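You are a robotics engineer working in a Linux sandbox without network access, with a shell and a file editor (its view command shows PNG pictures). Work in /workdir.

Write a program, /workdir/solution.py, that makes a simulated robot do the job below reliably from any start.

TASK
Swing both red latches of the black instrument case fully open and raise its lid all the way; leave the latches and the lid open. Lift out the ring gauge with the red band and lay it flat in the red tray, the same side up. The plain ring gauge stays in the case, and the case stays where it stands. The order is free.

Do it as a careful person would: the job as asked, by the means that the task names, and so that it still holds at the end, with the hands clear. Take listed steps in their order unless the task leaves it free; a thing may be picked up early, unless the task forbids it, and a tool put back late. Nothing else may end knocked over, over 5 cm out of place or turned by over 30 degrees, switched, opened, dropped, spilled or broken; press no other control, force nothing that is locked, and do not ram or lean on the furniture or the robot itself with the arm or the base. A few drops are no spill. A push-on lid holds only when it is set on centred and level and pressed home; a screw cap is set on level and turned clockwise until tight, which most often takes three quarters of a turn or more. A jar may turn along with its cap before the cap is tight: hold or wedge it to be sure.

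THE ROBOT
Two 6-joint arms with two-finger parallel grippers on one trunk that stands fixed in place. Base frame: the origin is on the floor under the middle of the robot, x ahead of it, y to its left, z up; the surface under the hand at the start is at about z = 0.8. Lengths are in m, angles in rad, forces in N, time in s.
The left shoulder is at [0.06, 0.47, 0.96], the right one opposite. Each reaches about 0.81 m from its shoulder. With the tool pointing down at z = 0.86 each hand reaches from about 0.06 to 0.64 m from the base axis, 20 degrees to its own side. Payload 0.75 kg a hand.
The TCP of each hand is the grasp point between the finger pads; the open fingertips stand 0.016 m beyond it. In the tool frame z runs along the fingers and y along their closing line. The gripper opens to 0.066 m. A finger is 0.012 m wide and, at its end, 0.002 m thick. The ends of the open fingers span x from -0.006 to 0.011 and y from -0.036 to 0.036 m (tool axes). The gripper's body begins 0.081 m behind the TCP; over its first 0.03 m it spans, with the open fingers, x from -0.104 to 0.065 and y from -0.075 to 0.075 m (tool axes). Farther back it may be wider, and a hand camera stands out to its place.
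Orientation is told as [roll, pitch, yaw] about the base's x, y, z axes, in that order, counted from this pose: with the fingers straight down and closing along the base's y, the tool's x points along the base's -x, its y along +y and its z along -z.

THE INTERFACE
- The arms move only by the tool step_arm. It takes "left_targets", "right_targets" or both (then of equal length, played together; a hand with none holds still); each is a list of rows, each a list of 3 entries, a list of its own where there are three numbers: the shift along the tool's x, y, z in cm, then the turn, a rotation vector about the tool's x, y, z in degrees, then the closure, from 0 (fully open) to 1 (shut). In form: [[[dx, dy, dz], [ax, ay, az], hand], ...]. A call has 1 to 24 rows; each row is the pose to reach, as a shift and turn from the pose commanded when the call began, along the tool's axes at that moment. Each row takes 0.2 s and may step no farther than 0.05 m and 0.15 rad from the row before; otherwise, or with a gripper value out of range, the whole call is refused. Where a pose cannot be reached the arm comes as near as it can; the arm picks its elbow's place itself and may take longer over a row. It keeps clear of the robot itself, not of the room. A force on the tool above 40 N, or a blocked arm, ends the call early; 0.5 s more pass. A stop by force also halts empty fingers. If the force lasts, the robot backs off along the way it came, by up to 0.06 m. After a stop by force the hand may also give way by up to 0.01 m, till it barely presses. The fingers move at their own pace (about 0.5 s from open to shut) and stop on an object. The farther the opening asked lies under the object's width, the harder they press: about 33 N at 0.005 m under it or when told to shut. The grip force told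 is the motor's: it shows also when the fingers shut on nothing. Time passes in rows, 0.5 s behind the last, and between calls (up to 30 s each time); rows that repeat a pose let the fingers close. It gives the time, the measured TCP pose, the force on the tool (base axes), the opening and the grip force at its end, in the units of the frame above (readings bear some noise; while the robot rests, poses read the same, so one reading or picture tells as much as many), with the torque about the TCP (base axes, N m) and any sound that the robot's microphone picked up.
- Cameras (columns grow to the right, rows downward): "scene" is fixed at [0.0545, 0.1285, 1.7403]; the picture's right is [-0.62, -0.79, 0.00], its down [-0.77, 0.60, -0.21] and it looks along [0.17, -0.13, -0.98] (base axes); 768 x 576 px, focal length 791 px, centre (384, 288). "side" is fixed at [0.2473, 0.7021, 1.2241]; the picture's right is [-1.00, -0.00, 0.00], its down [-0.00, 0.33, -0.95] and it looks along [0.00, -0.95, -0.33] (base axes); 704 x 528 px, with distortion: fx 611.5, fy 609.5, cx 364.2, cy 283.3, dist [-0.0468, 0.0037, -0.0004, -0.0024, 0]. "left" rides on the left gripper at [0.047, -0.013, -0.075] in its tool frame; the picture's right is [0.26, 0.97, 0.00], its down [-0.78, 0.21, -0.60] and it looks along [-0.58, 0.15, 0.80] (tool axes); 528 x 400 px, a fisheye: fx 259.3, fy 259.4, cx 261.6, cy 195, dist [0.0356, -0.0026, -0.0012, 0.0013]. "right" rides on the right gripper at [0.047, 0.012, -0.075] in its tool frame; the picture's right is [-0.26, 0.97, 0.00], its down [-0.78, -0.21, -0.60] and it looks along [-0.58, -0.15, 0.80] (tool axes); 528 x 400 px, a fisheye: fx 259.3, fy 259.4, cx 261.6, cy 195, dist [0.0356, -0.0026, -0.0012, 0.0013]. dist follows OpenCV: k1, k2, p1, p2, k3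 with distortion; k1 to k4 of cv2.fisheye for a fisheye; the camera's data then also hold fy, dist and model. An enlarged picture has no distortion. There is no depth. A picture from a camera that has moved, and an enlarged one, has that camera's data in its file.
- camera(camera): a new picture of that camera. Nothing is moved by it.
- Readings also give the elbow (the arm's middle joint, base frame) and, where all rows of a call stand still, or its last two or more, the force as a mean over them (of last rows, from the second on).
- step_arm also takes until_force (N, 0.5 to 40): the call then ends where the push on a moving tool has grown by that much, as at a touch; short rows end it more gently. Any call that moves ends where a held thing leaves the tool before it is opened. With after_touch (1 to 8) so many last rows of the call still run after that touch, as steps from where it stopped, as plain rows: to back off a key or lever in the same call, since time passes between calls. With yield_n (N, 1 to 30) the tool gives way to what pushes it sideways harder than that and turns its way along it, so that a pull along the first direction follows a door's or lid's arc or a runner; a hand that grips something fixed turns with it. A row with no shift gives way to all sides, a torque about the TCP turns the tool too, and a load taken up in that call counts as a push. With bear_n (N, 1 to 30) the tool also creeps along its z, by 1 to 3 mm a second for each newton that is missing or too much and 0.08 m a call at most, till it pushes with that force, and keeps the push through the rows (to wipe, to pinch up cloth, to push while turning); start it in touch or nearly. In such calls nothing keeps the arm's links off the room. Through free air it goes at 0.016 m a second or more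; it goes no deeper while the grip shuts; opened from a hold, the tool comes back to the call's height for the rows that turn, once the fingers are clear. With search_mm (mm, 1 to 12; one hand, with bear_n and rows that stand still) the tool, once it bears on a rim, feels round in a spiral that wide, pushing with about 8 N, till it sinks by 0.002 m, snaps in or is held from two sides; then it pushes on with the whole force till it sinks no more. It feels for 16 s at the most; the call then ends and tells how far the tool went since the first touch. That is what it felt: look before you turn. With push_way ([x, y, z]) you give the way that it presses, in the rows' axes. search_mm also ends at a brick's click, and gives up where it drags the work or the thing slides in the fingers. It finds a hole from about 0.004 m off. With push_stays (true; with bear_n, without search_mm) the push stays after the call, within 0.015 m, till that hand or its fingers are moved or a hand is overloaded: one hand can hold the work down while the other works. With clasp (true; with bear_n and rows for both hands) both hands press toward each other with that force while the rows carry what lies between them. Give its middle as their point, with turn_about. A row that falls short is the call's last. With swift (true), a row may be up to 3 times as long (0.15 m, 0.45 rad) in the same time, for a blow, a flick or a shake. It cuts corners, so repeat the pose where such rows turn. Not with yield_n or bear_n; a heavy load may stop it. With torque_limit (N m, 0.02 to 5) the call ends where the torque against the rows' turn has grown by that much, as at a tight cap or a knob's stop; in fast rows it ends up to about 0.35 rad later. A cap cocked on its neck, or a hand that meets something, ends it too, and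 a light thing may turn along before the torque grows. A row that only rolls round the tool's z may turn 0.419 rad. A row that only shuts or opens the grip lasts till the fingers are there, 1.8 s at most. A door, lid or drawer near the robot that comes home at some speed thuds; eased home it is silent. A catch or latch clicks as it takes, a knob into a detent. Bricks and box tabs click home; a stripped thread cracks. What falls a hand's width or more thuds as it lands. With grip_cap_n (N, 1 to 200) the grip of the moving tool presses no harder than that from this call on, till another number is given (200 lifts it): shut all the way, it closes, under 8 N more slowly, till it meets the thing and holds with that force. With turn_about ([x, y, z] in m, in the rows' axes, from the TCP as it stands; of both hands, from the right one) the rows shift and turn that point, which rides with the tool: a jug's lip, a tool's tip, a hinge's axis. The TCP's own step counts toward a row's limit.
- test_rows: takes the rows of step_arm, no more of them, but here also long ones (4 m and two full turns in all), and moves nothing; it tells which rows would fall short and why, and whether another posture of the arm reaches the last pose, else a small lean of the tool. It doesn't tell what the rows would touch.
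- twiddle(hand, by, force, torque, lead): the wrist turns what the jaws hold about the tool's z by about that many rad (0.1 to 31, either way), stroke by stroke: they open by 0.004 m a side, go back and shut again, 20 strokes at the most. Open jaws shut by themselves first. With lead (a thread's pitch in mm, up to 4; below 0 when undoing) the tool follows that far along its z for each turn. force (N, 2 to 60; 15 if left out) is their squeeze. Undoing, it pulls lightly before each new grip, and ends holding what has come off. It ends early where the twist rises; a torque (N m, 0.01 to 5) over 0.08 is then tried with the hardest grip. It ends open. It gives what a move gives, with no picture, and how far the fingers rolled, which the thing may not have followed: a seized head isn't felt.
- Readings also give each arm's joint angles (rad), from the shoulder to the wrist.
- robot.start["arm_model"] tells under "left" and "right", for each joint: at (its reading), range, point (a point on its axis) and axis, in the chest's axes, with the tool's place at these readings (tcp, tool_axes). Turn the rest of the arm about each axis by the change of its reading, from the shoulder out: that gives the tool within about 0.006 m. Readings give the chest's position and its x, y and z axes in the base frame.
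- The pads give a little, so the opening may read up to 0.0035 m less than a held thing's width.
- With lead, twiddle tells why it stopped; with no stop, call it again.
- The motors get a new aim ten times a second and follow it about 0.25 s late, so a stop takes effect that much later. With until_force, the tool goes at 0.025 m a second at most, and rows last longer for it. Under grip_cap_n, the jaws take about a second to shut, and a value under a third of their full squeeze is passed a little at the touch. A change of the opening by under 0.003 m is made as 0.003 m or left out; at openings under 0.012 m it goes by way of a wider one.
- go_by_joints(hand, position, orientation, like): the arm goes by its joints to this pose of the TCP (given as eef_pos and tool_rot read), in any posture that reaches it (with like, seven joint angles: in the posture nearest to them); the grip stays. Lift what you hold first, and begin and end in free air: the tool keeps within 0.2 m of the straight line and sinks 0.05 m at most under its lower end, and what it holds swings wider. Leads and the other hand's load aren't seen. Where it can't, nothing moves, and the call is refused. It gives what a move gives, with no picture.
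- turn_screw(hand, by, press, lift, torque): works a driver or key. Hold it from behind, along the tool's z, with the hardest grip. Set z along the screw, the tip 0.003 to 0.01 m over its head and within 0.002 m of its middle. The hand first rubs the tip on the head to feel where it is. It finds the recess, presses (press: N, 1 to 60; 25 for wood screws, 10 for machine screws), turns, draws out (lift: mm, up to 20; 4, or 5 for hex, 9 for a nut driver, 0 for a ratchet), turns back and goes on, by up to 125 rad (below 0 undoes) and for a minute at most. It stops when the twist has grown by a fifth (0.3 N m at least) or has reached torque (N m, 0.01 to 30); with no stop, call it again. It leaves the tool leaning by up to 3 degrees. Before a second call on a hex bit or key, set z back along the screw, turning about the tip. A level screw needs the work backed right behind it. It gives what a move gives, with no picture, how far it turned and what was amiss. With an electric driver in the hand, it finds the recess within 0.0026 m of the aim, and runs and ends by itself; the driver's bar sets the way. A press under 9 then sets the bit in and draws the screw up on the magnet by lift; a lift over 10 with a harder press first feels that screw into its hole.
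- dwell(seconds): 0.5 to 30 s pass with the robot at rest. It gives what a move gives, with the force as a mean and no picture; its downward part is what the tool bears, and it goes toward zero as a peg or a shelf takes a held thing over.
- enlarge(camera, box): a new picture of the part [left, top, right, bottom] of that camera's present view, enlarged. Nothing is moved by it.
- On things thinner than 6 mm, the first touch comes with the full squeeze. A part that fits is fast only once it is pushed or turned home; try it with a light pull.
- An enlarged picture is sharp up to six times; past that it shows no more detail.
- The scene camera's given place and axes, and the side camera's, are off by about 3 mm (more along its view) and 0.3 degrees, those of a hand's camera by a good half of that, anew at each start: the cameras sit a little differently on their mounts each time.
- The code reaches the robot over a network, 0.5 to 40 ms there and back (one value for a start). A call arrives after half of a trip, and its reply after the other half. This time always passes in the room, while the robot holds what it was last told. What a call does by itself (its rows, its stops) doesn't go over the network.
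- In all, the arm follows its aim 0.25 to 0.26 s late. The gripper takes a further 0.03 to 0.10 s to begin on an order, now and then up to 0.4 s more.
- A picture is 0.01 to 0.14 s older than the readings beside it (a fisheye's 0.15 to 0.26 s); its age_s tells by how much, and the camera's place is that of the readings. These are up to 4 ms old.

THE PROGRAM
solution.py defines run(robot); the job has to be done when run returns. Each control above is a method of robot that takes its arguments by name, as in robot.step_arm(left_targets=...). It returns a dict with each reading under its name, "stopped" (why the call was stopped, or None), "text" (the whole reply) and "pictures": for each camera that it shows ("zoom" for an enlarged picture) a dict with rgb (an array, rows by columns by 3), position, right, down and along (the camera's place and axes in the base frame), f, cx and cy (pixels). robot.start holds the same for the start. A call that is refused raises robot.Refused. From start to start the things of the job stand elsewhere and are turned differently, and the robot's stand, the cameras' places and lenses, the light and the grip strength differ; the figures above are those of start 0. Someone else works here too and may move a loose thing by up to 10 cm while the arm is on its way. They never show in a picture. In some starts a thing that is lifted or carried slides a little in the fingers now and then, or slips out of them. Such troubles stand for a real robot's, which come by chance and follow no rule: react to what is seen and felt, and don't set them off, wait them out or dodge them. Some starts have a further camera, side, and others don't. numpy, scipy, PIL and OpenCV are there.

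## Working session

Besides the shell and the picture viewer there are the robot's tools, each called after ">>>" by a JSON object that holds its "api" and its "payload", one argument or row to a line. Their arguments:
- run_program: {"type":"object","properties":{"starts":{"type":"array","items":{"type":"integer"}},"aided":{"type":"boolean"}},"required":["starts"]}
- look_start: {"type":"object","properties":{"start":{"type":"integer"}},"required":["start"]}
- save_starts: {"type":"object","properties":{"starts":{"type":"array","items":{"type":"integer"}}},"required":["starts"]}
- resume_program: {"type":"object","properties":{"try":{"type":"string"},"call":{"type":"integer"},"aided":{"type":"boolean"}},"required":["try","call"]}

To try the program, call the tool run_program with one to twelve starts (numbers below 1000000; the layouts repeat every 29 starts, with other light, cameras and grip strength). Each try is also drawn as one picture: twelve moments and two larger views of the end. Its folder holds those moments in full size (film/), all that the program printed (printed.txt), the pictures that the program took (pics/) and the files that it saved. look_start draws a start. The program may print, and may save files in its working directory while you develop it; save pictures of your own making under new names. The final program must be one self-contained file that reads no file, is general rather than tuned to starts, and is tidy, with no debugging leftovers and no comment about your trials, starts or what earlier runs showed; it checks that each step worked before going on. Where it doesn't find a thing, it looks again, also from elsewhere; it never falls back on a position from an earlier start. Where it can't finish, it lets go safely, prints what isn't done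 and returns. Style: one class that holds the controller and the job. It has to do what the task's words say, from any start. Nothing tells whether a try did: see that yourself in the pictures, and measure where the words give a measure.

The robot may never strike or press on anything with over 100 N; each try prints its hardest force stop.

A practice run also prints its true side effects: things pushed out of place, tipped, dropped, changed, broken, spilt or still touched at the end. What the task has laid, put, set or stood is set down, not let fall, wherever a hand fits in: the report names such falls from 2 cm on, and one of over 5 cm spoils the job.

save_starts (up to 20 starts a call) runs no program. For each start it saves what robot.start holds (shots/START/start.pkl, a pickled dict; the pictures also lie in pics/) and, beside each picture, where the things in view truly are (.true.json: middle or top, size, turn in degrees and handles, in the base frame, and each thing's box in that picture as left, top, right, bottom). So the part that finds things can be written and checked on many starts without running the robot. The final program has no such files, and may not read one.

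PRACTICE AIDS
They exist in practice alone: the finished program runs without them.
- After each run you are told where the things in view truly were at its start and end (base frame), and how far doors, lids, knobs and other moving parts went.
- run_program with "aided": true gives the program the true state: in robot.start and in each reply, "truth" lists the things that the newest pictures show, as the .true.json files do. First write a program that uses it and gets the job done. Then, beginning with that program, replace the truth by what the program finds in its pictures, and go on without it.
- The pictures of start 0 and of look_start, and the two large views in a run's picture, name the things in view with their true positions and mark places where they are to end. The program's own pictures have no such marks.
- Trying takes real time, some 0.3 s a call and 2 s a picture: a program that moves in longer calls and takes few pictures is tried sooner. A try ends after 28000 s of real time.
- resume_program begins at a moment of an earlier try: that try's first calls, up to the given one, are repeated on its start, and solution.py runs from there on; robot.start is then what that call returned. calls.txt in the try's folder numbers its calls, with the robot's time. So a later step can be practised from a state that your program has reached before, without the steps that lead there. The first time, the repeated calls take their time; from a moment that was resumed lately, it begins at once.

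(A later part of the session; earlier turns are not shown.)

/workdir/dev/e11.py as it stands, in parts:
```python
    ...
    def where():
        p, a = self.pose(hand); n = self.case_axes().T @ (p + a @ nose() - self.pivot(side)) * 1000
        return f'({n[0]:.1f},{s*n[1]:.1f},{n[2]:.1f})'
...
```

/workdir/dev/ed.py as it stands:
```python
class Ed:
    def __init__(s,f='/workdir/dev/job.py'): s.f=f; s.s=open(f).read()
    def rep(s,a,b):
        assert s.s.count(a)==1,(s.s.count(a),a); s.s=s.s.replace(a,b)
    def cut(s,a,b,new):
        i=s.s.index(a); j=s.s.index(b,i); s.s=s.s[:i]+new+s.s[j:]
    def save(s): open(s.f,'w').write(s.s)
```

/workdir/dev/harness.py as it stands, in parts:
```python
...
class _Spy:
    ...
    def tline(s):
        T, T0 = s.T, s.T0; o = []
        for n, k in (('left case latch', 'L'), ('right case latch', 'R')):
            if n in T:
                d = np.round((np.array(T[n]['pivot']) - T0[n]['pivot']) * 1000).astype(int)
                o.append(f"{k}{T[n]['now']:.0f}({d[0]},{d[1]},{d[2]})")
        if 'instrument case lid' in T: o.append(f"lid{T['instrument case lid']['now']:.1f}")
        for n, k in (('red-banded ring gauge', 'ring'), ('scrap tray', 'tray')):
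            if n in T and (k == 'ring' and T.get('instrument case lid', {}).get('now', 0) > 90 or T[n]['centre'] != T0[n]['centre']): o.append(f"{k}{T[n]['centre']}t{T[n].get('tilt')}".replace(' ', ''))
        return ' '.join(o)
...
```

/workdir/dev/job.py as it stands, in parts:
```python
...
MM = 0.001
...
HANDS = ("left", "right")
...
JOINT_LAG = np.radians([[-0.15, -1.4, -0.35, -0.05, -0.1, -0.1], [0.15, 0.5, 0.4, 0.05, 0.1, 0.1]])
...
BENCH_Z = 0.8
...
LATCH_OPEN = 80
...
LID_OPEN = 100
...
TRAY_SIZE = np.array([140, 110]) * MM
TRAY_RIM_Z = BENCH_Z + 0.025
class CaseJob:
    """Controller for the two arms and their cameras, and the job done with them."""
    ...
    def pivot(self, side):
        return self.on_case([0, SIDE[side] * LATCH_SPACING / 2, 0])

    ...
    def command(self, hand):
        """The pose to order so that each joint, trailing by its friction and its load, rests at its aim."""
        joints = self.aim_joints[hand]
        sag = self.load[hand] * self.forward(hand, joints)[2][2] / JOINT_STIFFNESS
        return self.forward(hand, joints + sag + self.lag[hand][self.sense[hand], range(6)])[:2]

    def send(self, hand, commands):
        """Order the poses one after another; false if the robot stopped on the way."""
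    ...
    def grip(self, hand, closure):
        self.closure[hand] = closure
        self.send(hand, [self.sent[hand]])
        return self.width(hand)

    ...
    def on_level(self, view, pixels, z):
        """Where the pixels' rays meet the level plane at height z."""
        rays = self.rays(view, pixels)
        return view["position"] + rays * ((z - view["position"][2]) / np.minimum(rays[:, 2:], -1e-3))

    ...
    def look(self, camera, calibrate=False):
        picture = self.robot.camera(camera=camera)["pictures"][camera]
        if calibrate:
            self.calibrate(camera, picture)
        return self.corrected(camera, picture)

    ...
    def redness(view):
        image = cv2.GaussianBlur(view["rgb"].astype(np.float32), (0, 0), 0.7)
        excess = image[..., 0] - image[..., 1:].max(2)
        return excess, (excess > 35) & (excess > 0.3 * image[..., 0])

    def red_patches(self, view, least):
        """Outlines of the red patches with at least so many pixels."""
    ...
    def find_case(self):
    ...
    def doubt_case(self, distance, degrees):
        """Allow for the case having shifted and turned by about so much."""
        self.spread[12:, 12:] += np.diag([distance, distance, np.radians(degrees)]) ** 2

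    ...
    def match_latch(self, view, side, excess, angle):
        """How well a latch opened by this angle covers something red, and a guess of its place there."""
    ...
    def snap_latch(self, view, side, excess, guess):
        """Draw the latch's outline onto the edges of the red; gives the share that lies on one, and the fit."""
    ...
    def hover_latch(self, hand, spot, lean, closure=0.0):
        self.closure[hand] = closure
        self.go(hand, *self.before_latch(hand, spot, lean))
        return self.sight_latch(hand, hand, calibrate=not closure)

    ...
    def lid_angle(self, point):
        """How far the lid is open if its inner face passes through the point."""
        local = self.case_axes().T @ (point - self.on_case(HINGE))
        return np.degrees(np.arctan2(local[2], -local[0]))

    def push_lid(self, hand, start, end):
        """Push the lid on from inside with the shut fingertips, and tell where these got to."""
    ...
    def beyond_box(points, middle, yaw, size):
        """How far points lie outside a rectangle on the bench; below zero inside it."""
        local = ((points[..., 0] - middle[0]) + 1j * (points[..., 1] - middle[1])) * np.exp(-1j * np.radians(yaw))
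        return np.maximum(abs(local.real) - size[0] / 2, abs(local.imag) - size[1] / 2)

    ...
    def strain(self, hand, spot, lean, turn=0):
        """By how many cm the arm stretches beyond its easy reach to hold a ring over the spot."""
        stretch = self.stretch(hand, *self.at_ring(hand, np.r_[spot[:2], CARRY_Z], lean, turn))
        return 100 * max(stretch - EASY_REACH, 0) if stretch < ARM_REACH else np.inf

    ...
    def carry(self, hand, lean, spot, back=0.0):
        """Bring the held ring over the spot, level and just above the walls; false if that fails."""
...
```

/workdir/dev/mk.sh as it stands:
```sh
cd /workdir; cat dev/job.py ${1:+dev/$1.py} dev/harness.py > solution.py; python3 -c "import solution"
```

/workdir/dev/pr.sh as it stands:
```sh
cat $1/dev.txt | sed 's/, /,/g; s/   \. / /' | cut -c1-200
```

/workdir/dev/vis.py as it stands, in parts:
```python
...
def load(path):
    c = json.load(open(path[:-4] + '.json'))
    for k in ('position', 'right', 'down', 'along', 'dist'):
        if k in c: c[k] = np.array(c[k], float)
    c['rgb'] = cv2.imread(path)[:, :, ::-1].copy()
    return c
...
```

```bash
cd /workdir && sh dev/pr.sh runs/023_start5 | sed -n '/fit_tray/,$p' | sed 's/L80.*lid[0-9.]* //' | cut -c1-150 | head -36
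```

```text
110 fit_tray -> [442.7,-363.6,701.6] (0.960,1.040)[[0.439,-0.357,0.812],-179.0] | ring[0.411,-0.077,0.814]t0
111  r 21 [390,-59,935] e [1.5,1.7,0.8] w 0.066 ring[0.411,-0.077,0.814]t0
112  r 2 [391,-57,935] e [-0.2,-0.1,0.3] w 0.066 ring[0.411,-0.077,0.814]t0
114 fit_ring -> ([412.1,-83.0,814.2],[-15.5,-8.2,999.8]) (1.000,140,(1.200,-0.100,0.200,0.500,-0.900)) | ring[0.411,-0.077,0.814]t0
114 choose_grasp -> (right,30,0,[442.7,-363.6,701.6])  | ring[0.411,-0.077,0.814]t0
115  r 7 [398,-98,866] e [-1.6,-2.2,-0.8] w 0.066 ring[0.411,-0.077,0.814]t0
116  r 2 [396,-102,862] e [-0.1,1.2,3.3] w 0.066 ring[0.411,-0.077,0.814]t0
118 fit_ring -> ([411.1,-82.2,813.1],[-1.5,-0.4,1000.0]) (1.000,150,(0.700,0.100,-0.900,0.000,-0.100)) | ring[0.411,-0.077,0.814]t0
119  r 6 [395,-100,837] e [0.5,0.3,-1.1] w 0.066 ring[0.411,-0.077,0.814]t0
120  r 2 [395,-99,837] e [-0.4,-1.0,-0.8] w 0.066 ring[0.411,-0.077,0.814]t0
121  r 2 [393,-100,835] e [1.6,0.4,1.4] w 0.066 ring[0.411,-0.077,0.814]t0
122  r 2 [396,-99,836] e [-1.2,-1.1,-0.0] w 0.066 ring[0.411,-0.077,0.814]t0
123  r 8 [410,-84,824] e [-0.2,0.5,-0.1] w 0.066 ring[0.411,-0.077,0.814]t0
124  r 2 [410,-84,824] e [-0.5,0.3,-0.1] w 0.0578 ring[0.411,-0.077,0.814]t0
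124 take_ring right -> True  | ring[0.411,-0.077,0.814]t0
125  r 8 [412,-85,861] e [-2.3,1.0,7.1] w 0.0578 ring[0.412,-0.077,0.85]t0
126  r 2 [411,-84,868] e [-1.2,0.3,0.2] w 0.0578 ring[0.411,-0.077,0.857]t0
127  r 14 [412,-221,874] e [-2.3,-2.8,-5.5] w 0.0578 ring[0.414,-0.214,0.864]t1
128  r 2 [409,-224,871] e [0.6,-0.4,-2.4] w 0.0578 ring[0.411,-0.217,0.861]t0
129  r 14 [418,-371,872] e [-1.7,-0.3,-3.9] w 0.0578 ring[0.422,-0.364,0.864]t1
130 fit_tray -> [376.6,-364.9,658.0] (0.820,0.590)[[0.439,-0.357,0.812],-179.0] | ring[0.422,-0.364,0.864]t1
131  r 8 [353,-373,873] e [-1.7,-0.6,-5.0] w 0.0578 ring[0.356,-0.367,0.865]t1
132  r 2 [351,-373,870] e [-0.2,-0.4,-1.7] w 0.0578 ring[0.355,-0.367,0.861]t1
133 fit_tray -> None (0.200,0.270)[[0.439,-0.357,0.812],-179.0] | ring[0.355,-0.367,0.861]t1
134 fit_tray -> [443.0,-363.5,1156.8] (0.940,1.100)[[0.439,-0.357,0.812],-179.0] | ring[0.355,-0.367,0.861]t1
135  r 8 [418,-370,871] e [-1.1,-0.7,-3.0] w 0.0578 ring[0.421,-0.364,0.863]t0
136 fit_tray -> [0.374,-0.365,180.852] (0.820,0.580)[[0.439,-0.357,0.812],-179.0] | ring[0.421,-0.364,0.863]t0
137  r 8 [349,-374,869] e [-0.6,0.9,-0.9] w 0.0578 ring[0.353,-0.368,0.86]t1
138 fit_tray -> None (0.190,0.260)[[0.439,-0.357,0.812],-179.0] | ring[0.353,-0.368,0.86]t1
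139 fit_tray -> [0.443,-0.364,181.062] (0.950,1.070)[[0.439,-0.357,0.812],-179.0] | ring[0.353,-0.368,0.86]t1
139 follow_tray right -> False  | ring[0.353,-0.368,0.86]t1
140  r 15 [411,-224,870] e [-1.0,0.2,-2.0] w 0.0578 ring[0.413,-0.217,0.861]t0
141  r 14 [411,-85,869] e [-1.1,0.9,-0.9] w 0.0578 ring[0.412,-0.078,0.858]t0
142  r 8 [410,-82,824] e [-0.1,-1.8,-5.1] w 0.0576 ring[0.411,-0.075,0.814]t0
142 set_down right -> True  | ring[0.411,-0.075,0.814]t0
142 deliver_ring right -> None  | ring[0.411,-0.075,0.814]t0
```

View /workdir/runs/023_start10/film.png

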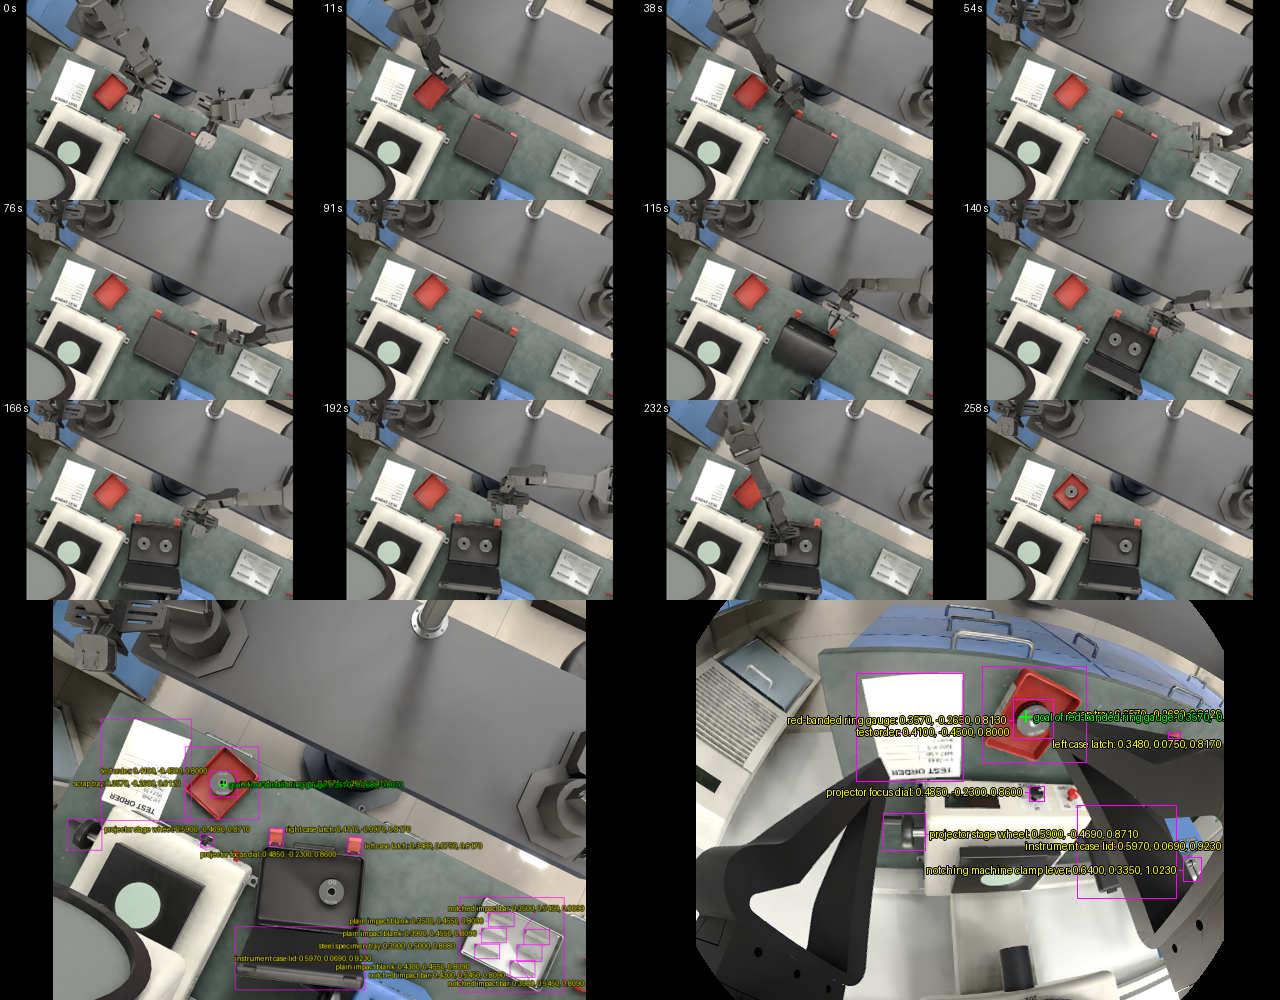

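```bash
cd /workdir && cat dev/kept.py | head -30; cat > /tmp/a.py <<'EOF'
import pickle,sys,numpy as np,cv2
sys.path.insert(0,'/workdir/dev')
from job import *
class R: pass
r=R(); r.start=pickle.load(open('shots/0/start.pkl','rb')); j=CaseJob(r)
ims=[]
for k in pickle.load(open('runs/023_start10/kept.pkl','rb')):
    if k['n'] in (100,108): ims.append(cv2.resize(k['args'][0]['rgb'],(400,400)))
for k in pickle.load(open('runs/023_start5/kept.pkl','rb')):
    if k['n'] in (130,):
        v=k['args'][0]; im=v['rgb'].copy(); m=j.redness(v)[1]; ims.append(im); im=im.copy(); im[m]=(0,255,0); ims.append(im)
cv2.imwrite('/tmp/v.png',np.hstack(ims)[...,::-1])
EOF
python3 /tmp/a.py
```

```text
"""kept.py out names cols maxn runs... : contact sheet of the kept views"""
import pickle,sys,cv2,numpy as np
out,names,cols,sl=sys.argv[1],sys.argv[2].split(','),int(sys.argv[3]),sys.argv[4]
ims=[]
for run in sys.argv[5:]:
    ks=[k for k in pickle.load(open(f'runs/{run}/kept.pkl','rb')) if k['name'] in names and k['args'][0]['position'][2]<1.5]
    for k in eval(f'ks[{sl}]'):
        im=k['args'][0]['rgb']; h=int(360*im.shape[0]/im.shape[1]); c=np.zeros((360,360,3),np.uint8); c[:h]=cv2.resize(im,(360,h),interpolation=cv2.INTER_AREA)
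        cv2.putText(c,f"{run[4:]} {k['n']} {k['name'][4:]} {'ok' if k['result'] is not None else 'None'}",(3,14),0,0.5,(255,255,0),1); ims.append(c)
while len(ims)%cols: ims.append(ims[0]*0)
cv2.imwrite(out,np.vstack([np.hstack(ims[i:i+cols]) for i in range(0,len(ims),cols)])[...,::-1])
```

View /tmp/v.png

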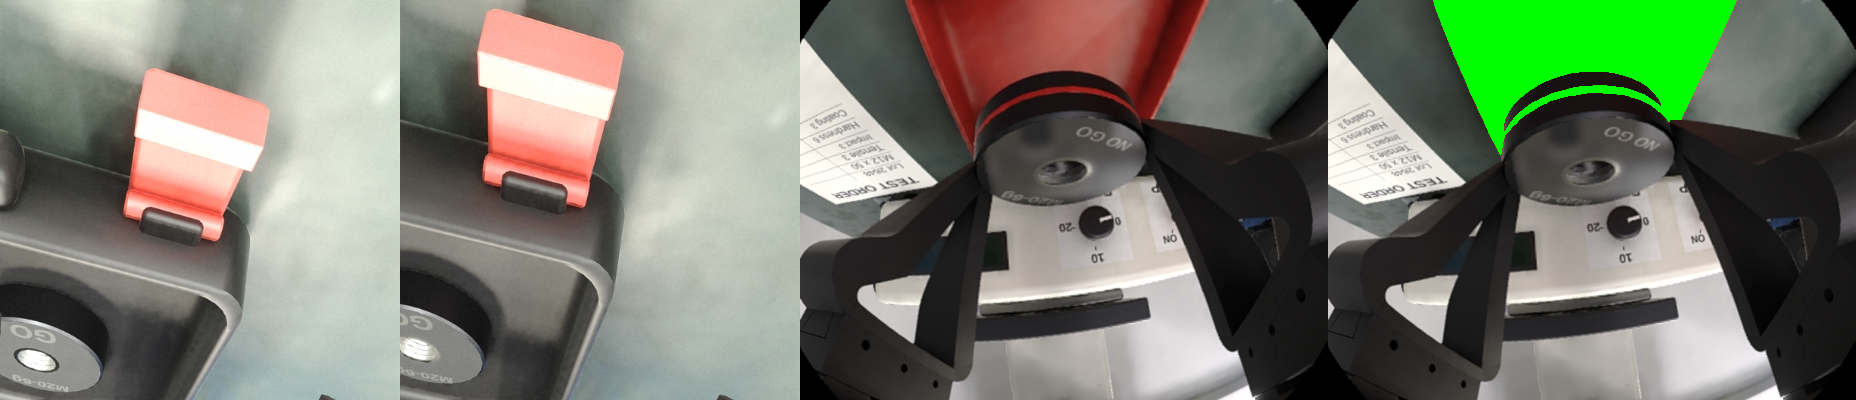

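```bash
cd /workdir && cat > /tmp/a.py <<'EOF'
import pickle,sys,numpy as np,cv2
sys.path.insert(0,'/workdir/dev')
from job import *
class R: pass
r=R(); r.start=pickle.load(open('shots/0/start.pkl','rb')); j=CaseJob(r)
for k in pickle.load(open('runs/023_start10/kept.pkl','rb')):
    if k['n'] in (100,108) and k['name']=='fit_latch':
        j.__dict__.update(k['state']); v,side=k['args']; ex,_=j.redness(v)
        for a in range(0,81,10):
            s,g=j.match_latch(v,side,ex,a); sh,f=j.snap_latch(v,side,ex,g); print(k['n'],a,round(s),g[:3].round(),round(sh,2),f.round(1))
EOF
python3 /tmp/a.py; python3 - <<'EOF'
import glob,re
# z errors of accepted fits and shares
import pickle,numpy as np
rows=[]
for run in sorted(glob.glob('/workdir/runs/023_*')):
    for k in pickle.load(open(run+'/kept.pkl','rb')):
        if k['name']=='fit_latch':
            if k['result'] is None: print(run[-8:],k['n'],'None'); continue
            side=k['args'][1]; rows.append(((k['result'][0][2]-.819)*1000,k['result'][1][1]-k['T'][side+' case latch']['now'],k['result'][1][0]))
rows=np.array(rows); print(len(rows),np.sort(abs(rows),0)[-12:].T.round(1))
EOF
```

```text
100 0 615 [-18.  -4. -13.] 0.53 [ -8.3  -4.  -32.6  -4.2  -9.3  -1.6]
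100 10 531 [-17.  -4. -13.] 0.6 [ -7.   -4.1 -34.   -3.8   2.5  -1.2]
100 20 472 [-7. -3. -5.] 0.28 [-21.6  -2.9  -8.2  -8.9 -73.5  -1.5]
100 30 485 [-7. -3. -6.] 0.76 [ 11.3  -2.9 -29.8  -2.   34.1  -0.5]
100 40 473 [-6. -4. -5.] 0.71 [-4.6 -1.9 -4.4 -1.7 44.5 -0.4]
100 50 495 [-3. -4. -3.] 0.72 [ 18.3  -2.4 -20.5  -1.5  59.5  -0.3]
100 60 477 [ 2. -3.  1.] 0.72 [ 18.1  -2.4 -20.3  -1.5  59.4  -0.3]
100 70 488 [-6. -2. -5.] 0.98 [-2.9 -1.7  0.3 -0.2 80.5  0.9]
100 80 684 [-2. -2. -2.] 0.98 [-2.9 -1.7  0.3 -0.2 80.4  0.9]
108 0 461 [-14. -13. -11.] 0.39 [-21.8 -14.8  -8.8   3.9 -62.8   5.9]
108 10 504 [-12. -14. -10.] 0.39 [-21.6 -14.7  -9.    4.  -62.8   5.9]
108 20 544 [-15. -15. -11.] 0.69 [ -0.2 -11.8 -31.3   2.5  21.6   5.1]
108 30 604 [-13. -15. -10.] 0.68 [ -0.3 -11.8 -31.2   2.4  21.7   5.2]
108 40 442 [-25. -16. -17.] 0.98 [-11.2 -14.3  -0.1   0.   80.6   3.1]
108 50 464 [ -8. -17.  -7.] 0.72 [  7.9 -11.6 -20.9   1.8  59.3   4.4]
108 60 600 [ -4. -16.  -4.] 0.56 [  6.5 -17.  -19.   -6.3  58.7  -1.3]
108 70 543 [ -0. -16.  -1.] 0.62 [  0.3 -13.5  14.2   0.4 126.3   3.4]
108 80 551 [  3. -15.   1.] 0.51 [  0.7 -13.4  13.8   0.2 125.    3.3]
_start10 116 None
171 [[ 4.2  5.   5.6  6.1  6.5  7.9  8.4  9.5 10.  11.6 12.1 31.2]
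 [ 2.1  2.1  2.1  2.4  2.6  2.7  2.8  3.   3.1  3.3  4.  58.3]
 [ 1.5  1.6  1.6  1.7  1.9  2.1  2.4  2.6  2.8  2.9  3.3  3.5]]
```

```bash
cd /workdir && cat > /tmp/e.py <<'EOF'
import sys; sys.path.insert(0,'/workdir/dev')
from ed import Ed
e=Ed()
e.rep('''        scores = cv2.matchTemplate(np.pad(np.clip(excess[::4, ::4] / 50 - 0.5, -0.5, 0.5), 60), stencil, cv2.TM_CCORR)
''','''        glare = view["rgb"][::4, ::4, 0] > 240
        evidence = np.clip(excess[::4, ::4] / 50 - 0.5, np.where(glare, 0.1, -0.5), 0.5).astype(np.float32)
        scores = cv2.matchTemplate(np.pad(evidence, 60), stencil, cv2.TM_CCORR)
''')
e.cut('''        matches = sorted((self.match_latch''','''    def sight_latch''','''        matches = [self.match_latch(view, side, excess, angle) for angle in angles]
        best, most = None, 0.65
        for _, guess in sorted(matches, key=lambda match: -match[0]):
            share, fit = self.snap_latch(view, side, excess, guess)
            if share > most and (abs(fit[:5] - [0, 0, 0, 0, LATCH_OPEN / 2]) < [45, 45, 19, 9, 50]).all():
                best, most = (self.pivot(side) + fit[:3] * MM, fit[3:]), share
            if most > 0.93:
                break
        self.last = most
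        return best

''')
e.cut('''    def fit_tray''','''    def find_tray''','''    def tray_patch(self, view):
        """The x and y of the largest red patch on the bench that could be the tray or a part of it, or None."""
        best, most = None, 0.12 * np.prod(TRAY_SIZE)
        for outline in self.red_patches(view, 400):
            flat = self.on_level(view, outline, TRAY_RIM_Z)
            middle = (flat.min(0) + flat.max(0)) / 2
            area = cv2.contourArea(cv2.convexHull(flat[:, :2].astype(np.float32)))
            if (most < area < 2.2 * np.prod(TRAY_SIZE) and np.ptp(flat, axis=0).max() < 0.26
                    and np.linalg.norm(middle - self.chest) < 0.9
                    and min(np.linalg.norm(middle - self.pivot(side)) for side in HANDS) > 0.055):
                best, most = middle[:2], area
        return best

    def fit_tray(self, view, known=None):
        """The x, y and yaw of the red tray, or None.

        With its last known place given, a small part of it is enough: the fit then keeps as near to that
        place as it can while covering the red in the picture.
        """
        guess = self.tray_patch(view)
        if guess is None:
            return None
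        mask = self.redness(view)[1]
        stride = 2 if view["position"][2] > 1.3 else 5
        pixels = np.argwhere(np.ones_like(mask)[::stride, ::stride]) * stride
        levels = np.array([self.on_level(view, pixels[:, ::-1], z)[:, :2] for z in (TRAY_RIM_Z, BENCH_Z + 0.004)])
        near = np.linalg.norm(levels[0] - guess, axis=1) < 0.17
        levels, red = levels[:, near], mask[tuple(pixels[near].T)]
        weights = np.where(red, -1, 0.3 if known is None else 0) / red.sum()
        origin = np.r_[guess, 0] if known is None else known

        def covered(x, soft=0.004, every=1):
            beyond = self.beyond_box(levels[:, ::every], origin[:2] + x[:2] * MM, origin[2] + x[2], TRAY_SIZE).min(0)
            return np.clip(0.5 - beyond / soft, 0, 1)

        def cost(x, soft=0.004, every=1):
            return every * covered(x, soft, every) @ weights[::every] + (known is not None) * np.linalg.norm(x) / 1500

        grid = np.array(list(itertools.product(range(-48, 49, 12), range(-48, 49, 12), range(-90, 90, 15))), float)
        grid[:, :2] += (guess - origin[:2]) / MM
        starts = [np.zeros(3), *grid[np.argsort([cost(x, 0.012, 7) for x in grid])[:6]]]
        fit = min((minimize(cost, x, method="Nelder-Mead",
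                            options=dict(xatol=0.3, fatol=1e-4, initial_simplex=x + 6 * np.eye(4, 3))) for x in starts),
                  key=lambda fit: fit.fun).x
        inside = covered(fit)
        self.last = (round(inside @ red / max(inside.sum(), 1), 2), round(inside @ red / red.sum(), 2))
        if inside @ red < (0.6 * inside.sum() if known is None else 0.7 * red.sum()):
            return None
        return origin + fit * [MM, MM, 1]

''')
e.cut('''            if np.isinf(self.strain(hand, self.tray, lean)) or''','''    def deliver_ring''','''            if np.isinf(self.strain(hand, self.tray, lean)) or not self.carry(hand, lean, self.tray, 0.035):
                return False
            before = self.tray
            for camera in ("scene", hand):
                tray = self.fit_tray(self.look(camera), self.tray)
                if tray is not None:
                    self.tray = tray
            if np.linalg.norm((self.tray - before)[:2]) < 0.02:
                return self.tray is not before
        return False

''')
e.save()
EOF
python3 /tmp/e.py && python3 dev/t_latch2.py runs/023_* | tail -4; cat > dev/t_tray2.py <<'EOF'
import pickle,sys,glob,numpy as np,time,cv2
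sys.path.insert(0,'dev')
from job import *
class R: pass
r=R(); r.start=pickle.load(open('shots/0/start.pkl','rb')); j=CaseJob(r)
rng=np.random.default_rng(0); plain=[]
for run in sys.argv[1:]:
    n=0
    for k in pickle.load(open(f'{run}/kept.pkl','rb')):
        if k['name']!='fit_tray': continue
        j.__dict__.update(k['state']); v=k['args'][0]; T=k['T']['scrap tray']; true=np.r_[T['centre'][:2],T['yaw']]
        def err(g): return None if g is None else np.r_[(g-true)[:2]*1000,((g-true)[2]+90)%180-90].round().astype(int).tolist()
        if not any(k['state']['load'].values()):
            g=j.fit_tray(v); plain.append(np.r_[err(g) or [99,99,99],j.last]); continue
        n+=1
        if n>3: continue
        t=time.time(); g=j.fit_tray(v,true); t=time.time()-t; last=j.last; o=[]
        for a in (0,90,180,270): o.append(err(j.fit_tray(v,true+[0.06*np.cos(np.radians(a)),0.06*np.sin(np.radians(a)),0])))
        print(run[9:],k['n'],'scene' if v['position'][2]>1.3 else 'hand',err(g),np.array(last).tolist(),round(t,1),str(o).replace(' ',''))
plain=np.array(plain); print(len(plain),abs(plain).max(0),plain.min(0))
EOF
python3 dev/t_tray2.py runs/023_*
```

```text
023_start10 116 left 80.0 [nan, nan, nan, nan, nan, nan] 0.65 None None
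023_start12 69 left 80.0 [0.0, 0.0, -0.0, 0.0, 0.0, 0.0] 0.98 [0.3, 82.1, 1.5] old
023_start20 69 right 80.0 [0.0, -0.0, -0.0, -0.0, 0.1, -0.0] 0.98 [-0.3, 82.5, -1.4] old
172 median [0.   0.   0.   0.   0.   0.   0.98 0.11 0.15 0.15] mad [0.   0.   0.   0.   0.   0.   0.02 0.01 0.63 0.63] share min [0.65 0.84 0.94 0.94 0.94]
start1 155 hand [-5, -3, 1] [0.64, 1.0] 0.2 [[-5,-3,1],[-7,-3,0],[-9,-3,1],[-7,-4,1]]
start10 168 hand [-4, -4, -1] [0.66, 1.0] 0.2 [[-4,-4,-1],[-4,-4,-1],[-5,-4,-2],[-4,-5,-1]]
start12 133 hand [-3, -6, 0] [0.68, 0.96] 0.2 [[-3,-6,0],[-4,-6,1],[-22,-26,0],[-22,-26,0]]
start13 131 hand [-4, 1, 2] [0.71, 0.98] 0.2 [[-4,1,2],[-5,1,2],[-15,-4,1],[-8,-1,1]]
start14 153 hand [3, -3, 2] [0.66, 0.99] 0.2 [[4,-3,2],[4,-3,2],[2,-4,3],[3,-4,3]]
start2 129 hand [3, -3, -3] [0.65, 0.97] 0.2 [[4,-2,-3],[4,-2,-3],[2,-3,-3],[2,-6,-5]]
start20 122 hand [-3, -5, 0] [0.67, 0.95] 0.2 [[-2,-5,0],[-3,-5,0],[-5,-5,0],[-3,-5,0]]
start4 154 hand [2, -5, -1] [0.59, 1.0] 0.2 [[4,-6,-1],[2,-5,-1],[1,-6,0],[1,-10,-2]]
start5 130 hand [0, -7, 0] [0.64, 1.0] 0.2 [[3,-8,-1],[1,-7,0],[-53,-8,0],[0,-8,-1]]
start5 133 hand [-13, -5, 1] [0.19, 0.99] 0.2 [[-13,-5,1],[-13,-5,1],[-13,-5,1],[-13,-5,1]]
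start5 134 scene [4, -6, 0] [0.94, 0.96] 0.6 [[4,-6,0],[4,-6,0],[4,-6,0],[4,-7,0]]
start6 136 hand [-2, -8, 1] [0.64, 1.0] 0.2 [[-2,-8,1],[-2,-8,1],[-4,-9,2],[-4,-11,1]]
start7 130 hand [5, 0, -2] [0.62, 0.96] 0.2 [[6,0,-2],[6,0,-2],[0,1,-3],[6,0,-3]]
start9 144 hand [7, 2, -3] [0.57, 0.99] 0.2 [[8,2,-2],[8,3,-2],[6,2,-3],[7,2,-2]]
36 [7.   7.   1.   0.99 0.98] [-2.   -7.   -1.    0.77  0.9 ]
```

```bash
cd /workdir && cat > dev/phases.py <<'EOF'
import re,sys,numpy as np
for run in sys.argv[1:]:
    o=[]; prev=None; seen=set()
    for l in open(run+'/dev.txt'):
        m=re.match(r'\d+ (pry_latch|sweep_latch|lift_lid|lid_angle|take_ring|deliver_ring|find_case|STOPPED)',l)
        if not m: continue
        if m[1]=='STOPPED': o.append('STOP'+('slip' if 'held' in l else 'F')); continue
        t=re.search(r'L(-?\d+)\((-?\d+),(-?\d+),-?\d+\) R(-?\d+)\((-?\d+),(-?\d+),-?\d+\) lid(-?[\d.]+)',l)
        if not t: continue
        la,lx,ly,ra,rx,ry,lid=map(float,t.groups()); yaw=(rx-lx)/184; c=np.array([(lx+rx)/2,(ly+ry)/2+94*yaw,np.degrees(yaw)])
        d=c-(prev if prev is not None else 0); prev=c
        tag={'pry_latch':'p','sweep_latch':'s','lift_lid':'lift','take_ring':'take','deliver_ring':'del','find_case':'F'}.get(m[1])
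        if m[1]=='lid_angle':
            est=float(l.split('->')[1].split()[0])
            if 'x' in seen: seen.clear(); tag=f'{lid:.0f}~{est:.0f}'; o[-1]=tag+o[-1]; continue
            seen.add('x'); tag=''
        if tag in 'ps' and tag: tag+=f"{la if 'left' in l else ra:.0f}"
        if '-> False' in l: tag+='!'
        o.append(tag+('(%.0f,%.0f,%.0f)'%tuple(d) if abs(d).max()>2.4 else ''))
    print(run[9:],' '.join(o),'| total %.0f,%.0f,%.0f'%tuple(prev))
EOF
python3 dev/phases.py runs/023_* | cut -c1-260; grep -B3 -A3 STOPPED runs/023_start10/dev.txt | cut -c1-150
```

```text
start1 F p31(2,4,0) s80(2,3,-1) p26(2,-4,0) s80 lift 86~86 94~94 100~100 take del take(0,4,-1) del | total 6,9,-2
start10 F p31(2,2,-0) s80 p21(2,-3,0) s80 lift 86~86 93~93 100~95(-6,-8,3) (34,-32,16) 100~98F 100~99 take! STOPF take del | total 30,-42,20
start12 F p30(2,4,-0) s80 p29(2,-3,0) s80(2,-3,1) lift 87~87 93~93 100~100 take del | total 9,-2,0
start13 F p24(4,5,-0) s80(1,3,-1) p31(2,-4,0) s80(2,-4,2) lift 86~86 94~95 99~100 take del | total 7,2,1
start14 F p28(2,3,-1) s80(0,3,-1) p32(2,-4,-0) s80 lift 87~87 94~94 100~100 take del take del | total 4,2,-2
start2 F p32(2,4,0) s80 p25(2,-3,0) s80(2,-2,1) lift 86~86 94~94 100~100 take del | total 6,-1,1
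start20 F p29(4,-5,0) s80(1,-3,1) p26(2,6,-1) s80 lift(-2,1,-0) 90~90(-6,0,-2) 100~100(-7,5,-3) take del | total -9,4,-6
start4 F p22(2,2,-0) s80 p31(3,-4,0) s80 lift 86~86 93~93 100~100 take del take del | total 6,-3,-1
start5 F p32(2,-2,0) s80(1,-3,1) p31(2,4,-0) s80(2,4,-2) lift 85~86 93~93 99~100 take del take del take del take del take del take del take del take del take del take del | total 6,6,-1
start6 F p29(2,4,0) s80 p25(2,-3,0) s80(0,-4,2) lift 87~86 93~93 100~100 take del | total 8,-4,2
start7 F p24(3,-5,0) s80(0,-2,1) p29(2,3,0) s80 lift 86~86 94~94 100~100 take del | total 6,-5,2
start9 F p32(2,4,-0) s80(2,3,-1) p0(4,-6,0) p32(2,-3,0) s80 lift 87~87 94~94 100~100 take del | total 10,-1,-1
145    . r 6 [489, -38, 861] e [-1.0, -3.3, -24.2] w 0.0659 L80(-2,-80,0) R80(61,-69,0) lid100.0 ring[0.503,-0.02,0.814]t0
145 take_ring right -> False  | L80(-2,-80,0) R80(61,-69,0) lid100.0 ring[0.503,-0.02,0.814]t0
146    . r 2 [488, -38, 861] e [-0.5, -3.1, -24.5] w 0.0659 L80(-2,-80,0) R80(61,-69,0) lid100.0 ring[0.503,-0.02,0.814]t0
146 STOPPED stopped in row 2 (right hand): the force on the tool passed its limit at 44 N (the readings are from after the stop); the commanded pose i
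147    . r 2 [488, -38, 861] e [0.1, 0.1, -0.1] w 0.0659 L80(-2,-80,0) R80(61,-69,0) lid100.0 ring[0.503,-0.02,0.814]t0
148    . r 7 [488, -40, 907] e [0.4, 1.6, 4.3] w 0.0659 L80(-2,-80,0) R80(61,-69,0) lid100.0 ring[0.503,-0.02,0.814]t0
149    . r 5 [480, -48, 938] e [0.5, 1.2, -2.6] w 0.0659 L80(-2,-80,0) R80(61,-69,0) lid100.0 ring[0.503,-0.02,0.814]t0
```

```bash
cd /workdir && cat > /tmp/e.py <<'EOF'
import sys; sys.path.insert(0,'/workdir/dev')
from ed import Ed
e=Ed()
e.cut('''        angle, goal = 34, LID_OPEN - 13''','''    # ------------------------------------------------------------------ seeing the ring''','''        angle, goal, stand = 34, LID_OPEN - 13, self.case_origin
        for _ in range(7):
            tip = self.push_lid(hand, angle, goal)
            shortfall = np.clip(goal - self.lid_angle(tip), 0, 8)
            self.doubt_case(0.015, 5)
            if not self.hover_latch(hand, [-20, 0, 65], 35):
                self.find_case()
                self.hover_latch(hand, [-20, 0, 65], 35)
            angle, before = self.lid_angle(tip), angle
            if angle > LID_OPEN - 1.2 or LID_OPEN - 4 < angle < before + 1:
                self.undone.remove("the lid")
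                return
            if np.linalg.norm(self.case_origin - stand) > 0.03:
                break
            goal = min(angle + 7, LID_OPEN + 0.5) + shortfall
        if angle < 80:
            raise RuntimeError("the lid does not open far enough")

''')
e.rep('''        self.load[hand] = 0.0
        self.lag[hand] = JOINT_LAG.copy()
        self.send(hand, [self.command(hand)])
        self.grip(hand, 0.0)
''','''        self.lag[hand] = JOINT_LAG.copy()
        if self.load[hand]:
            self.load[hand] = 0.0
            self.send(hand, [self.command(hand)])
        if self.closure[hand]:
            self.grip(hand, 0.0)
''')
e.save()
EOF
python3 /tmp/e.py && sh dev/mk.sh
```

```text
(no output)
```

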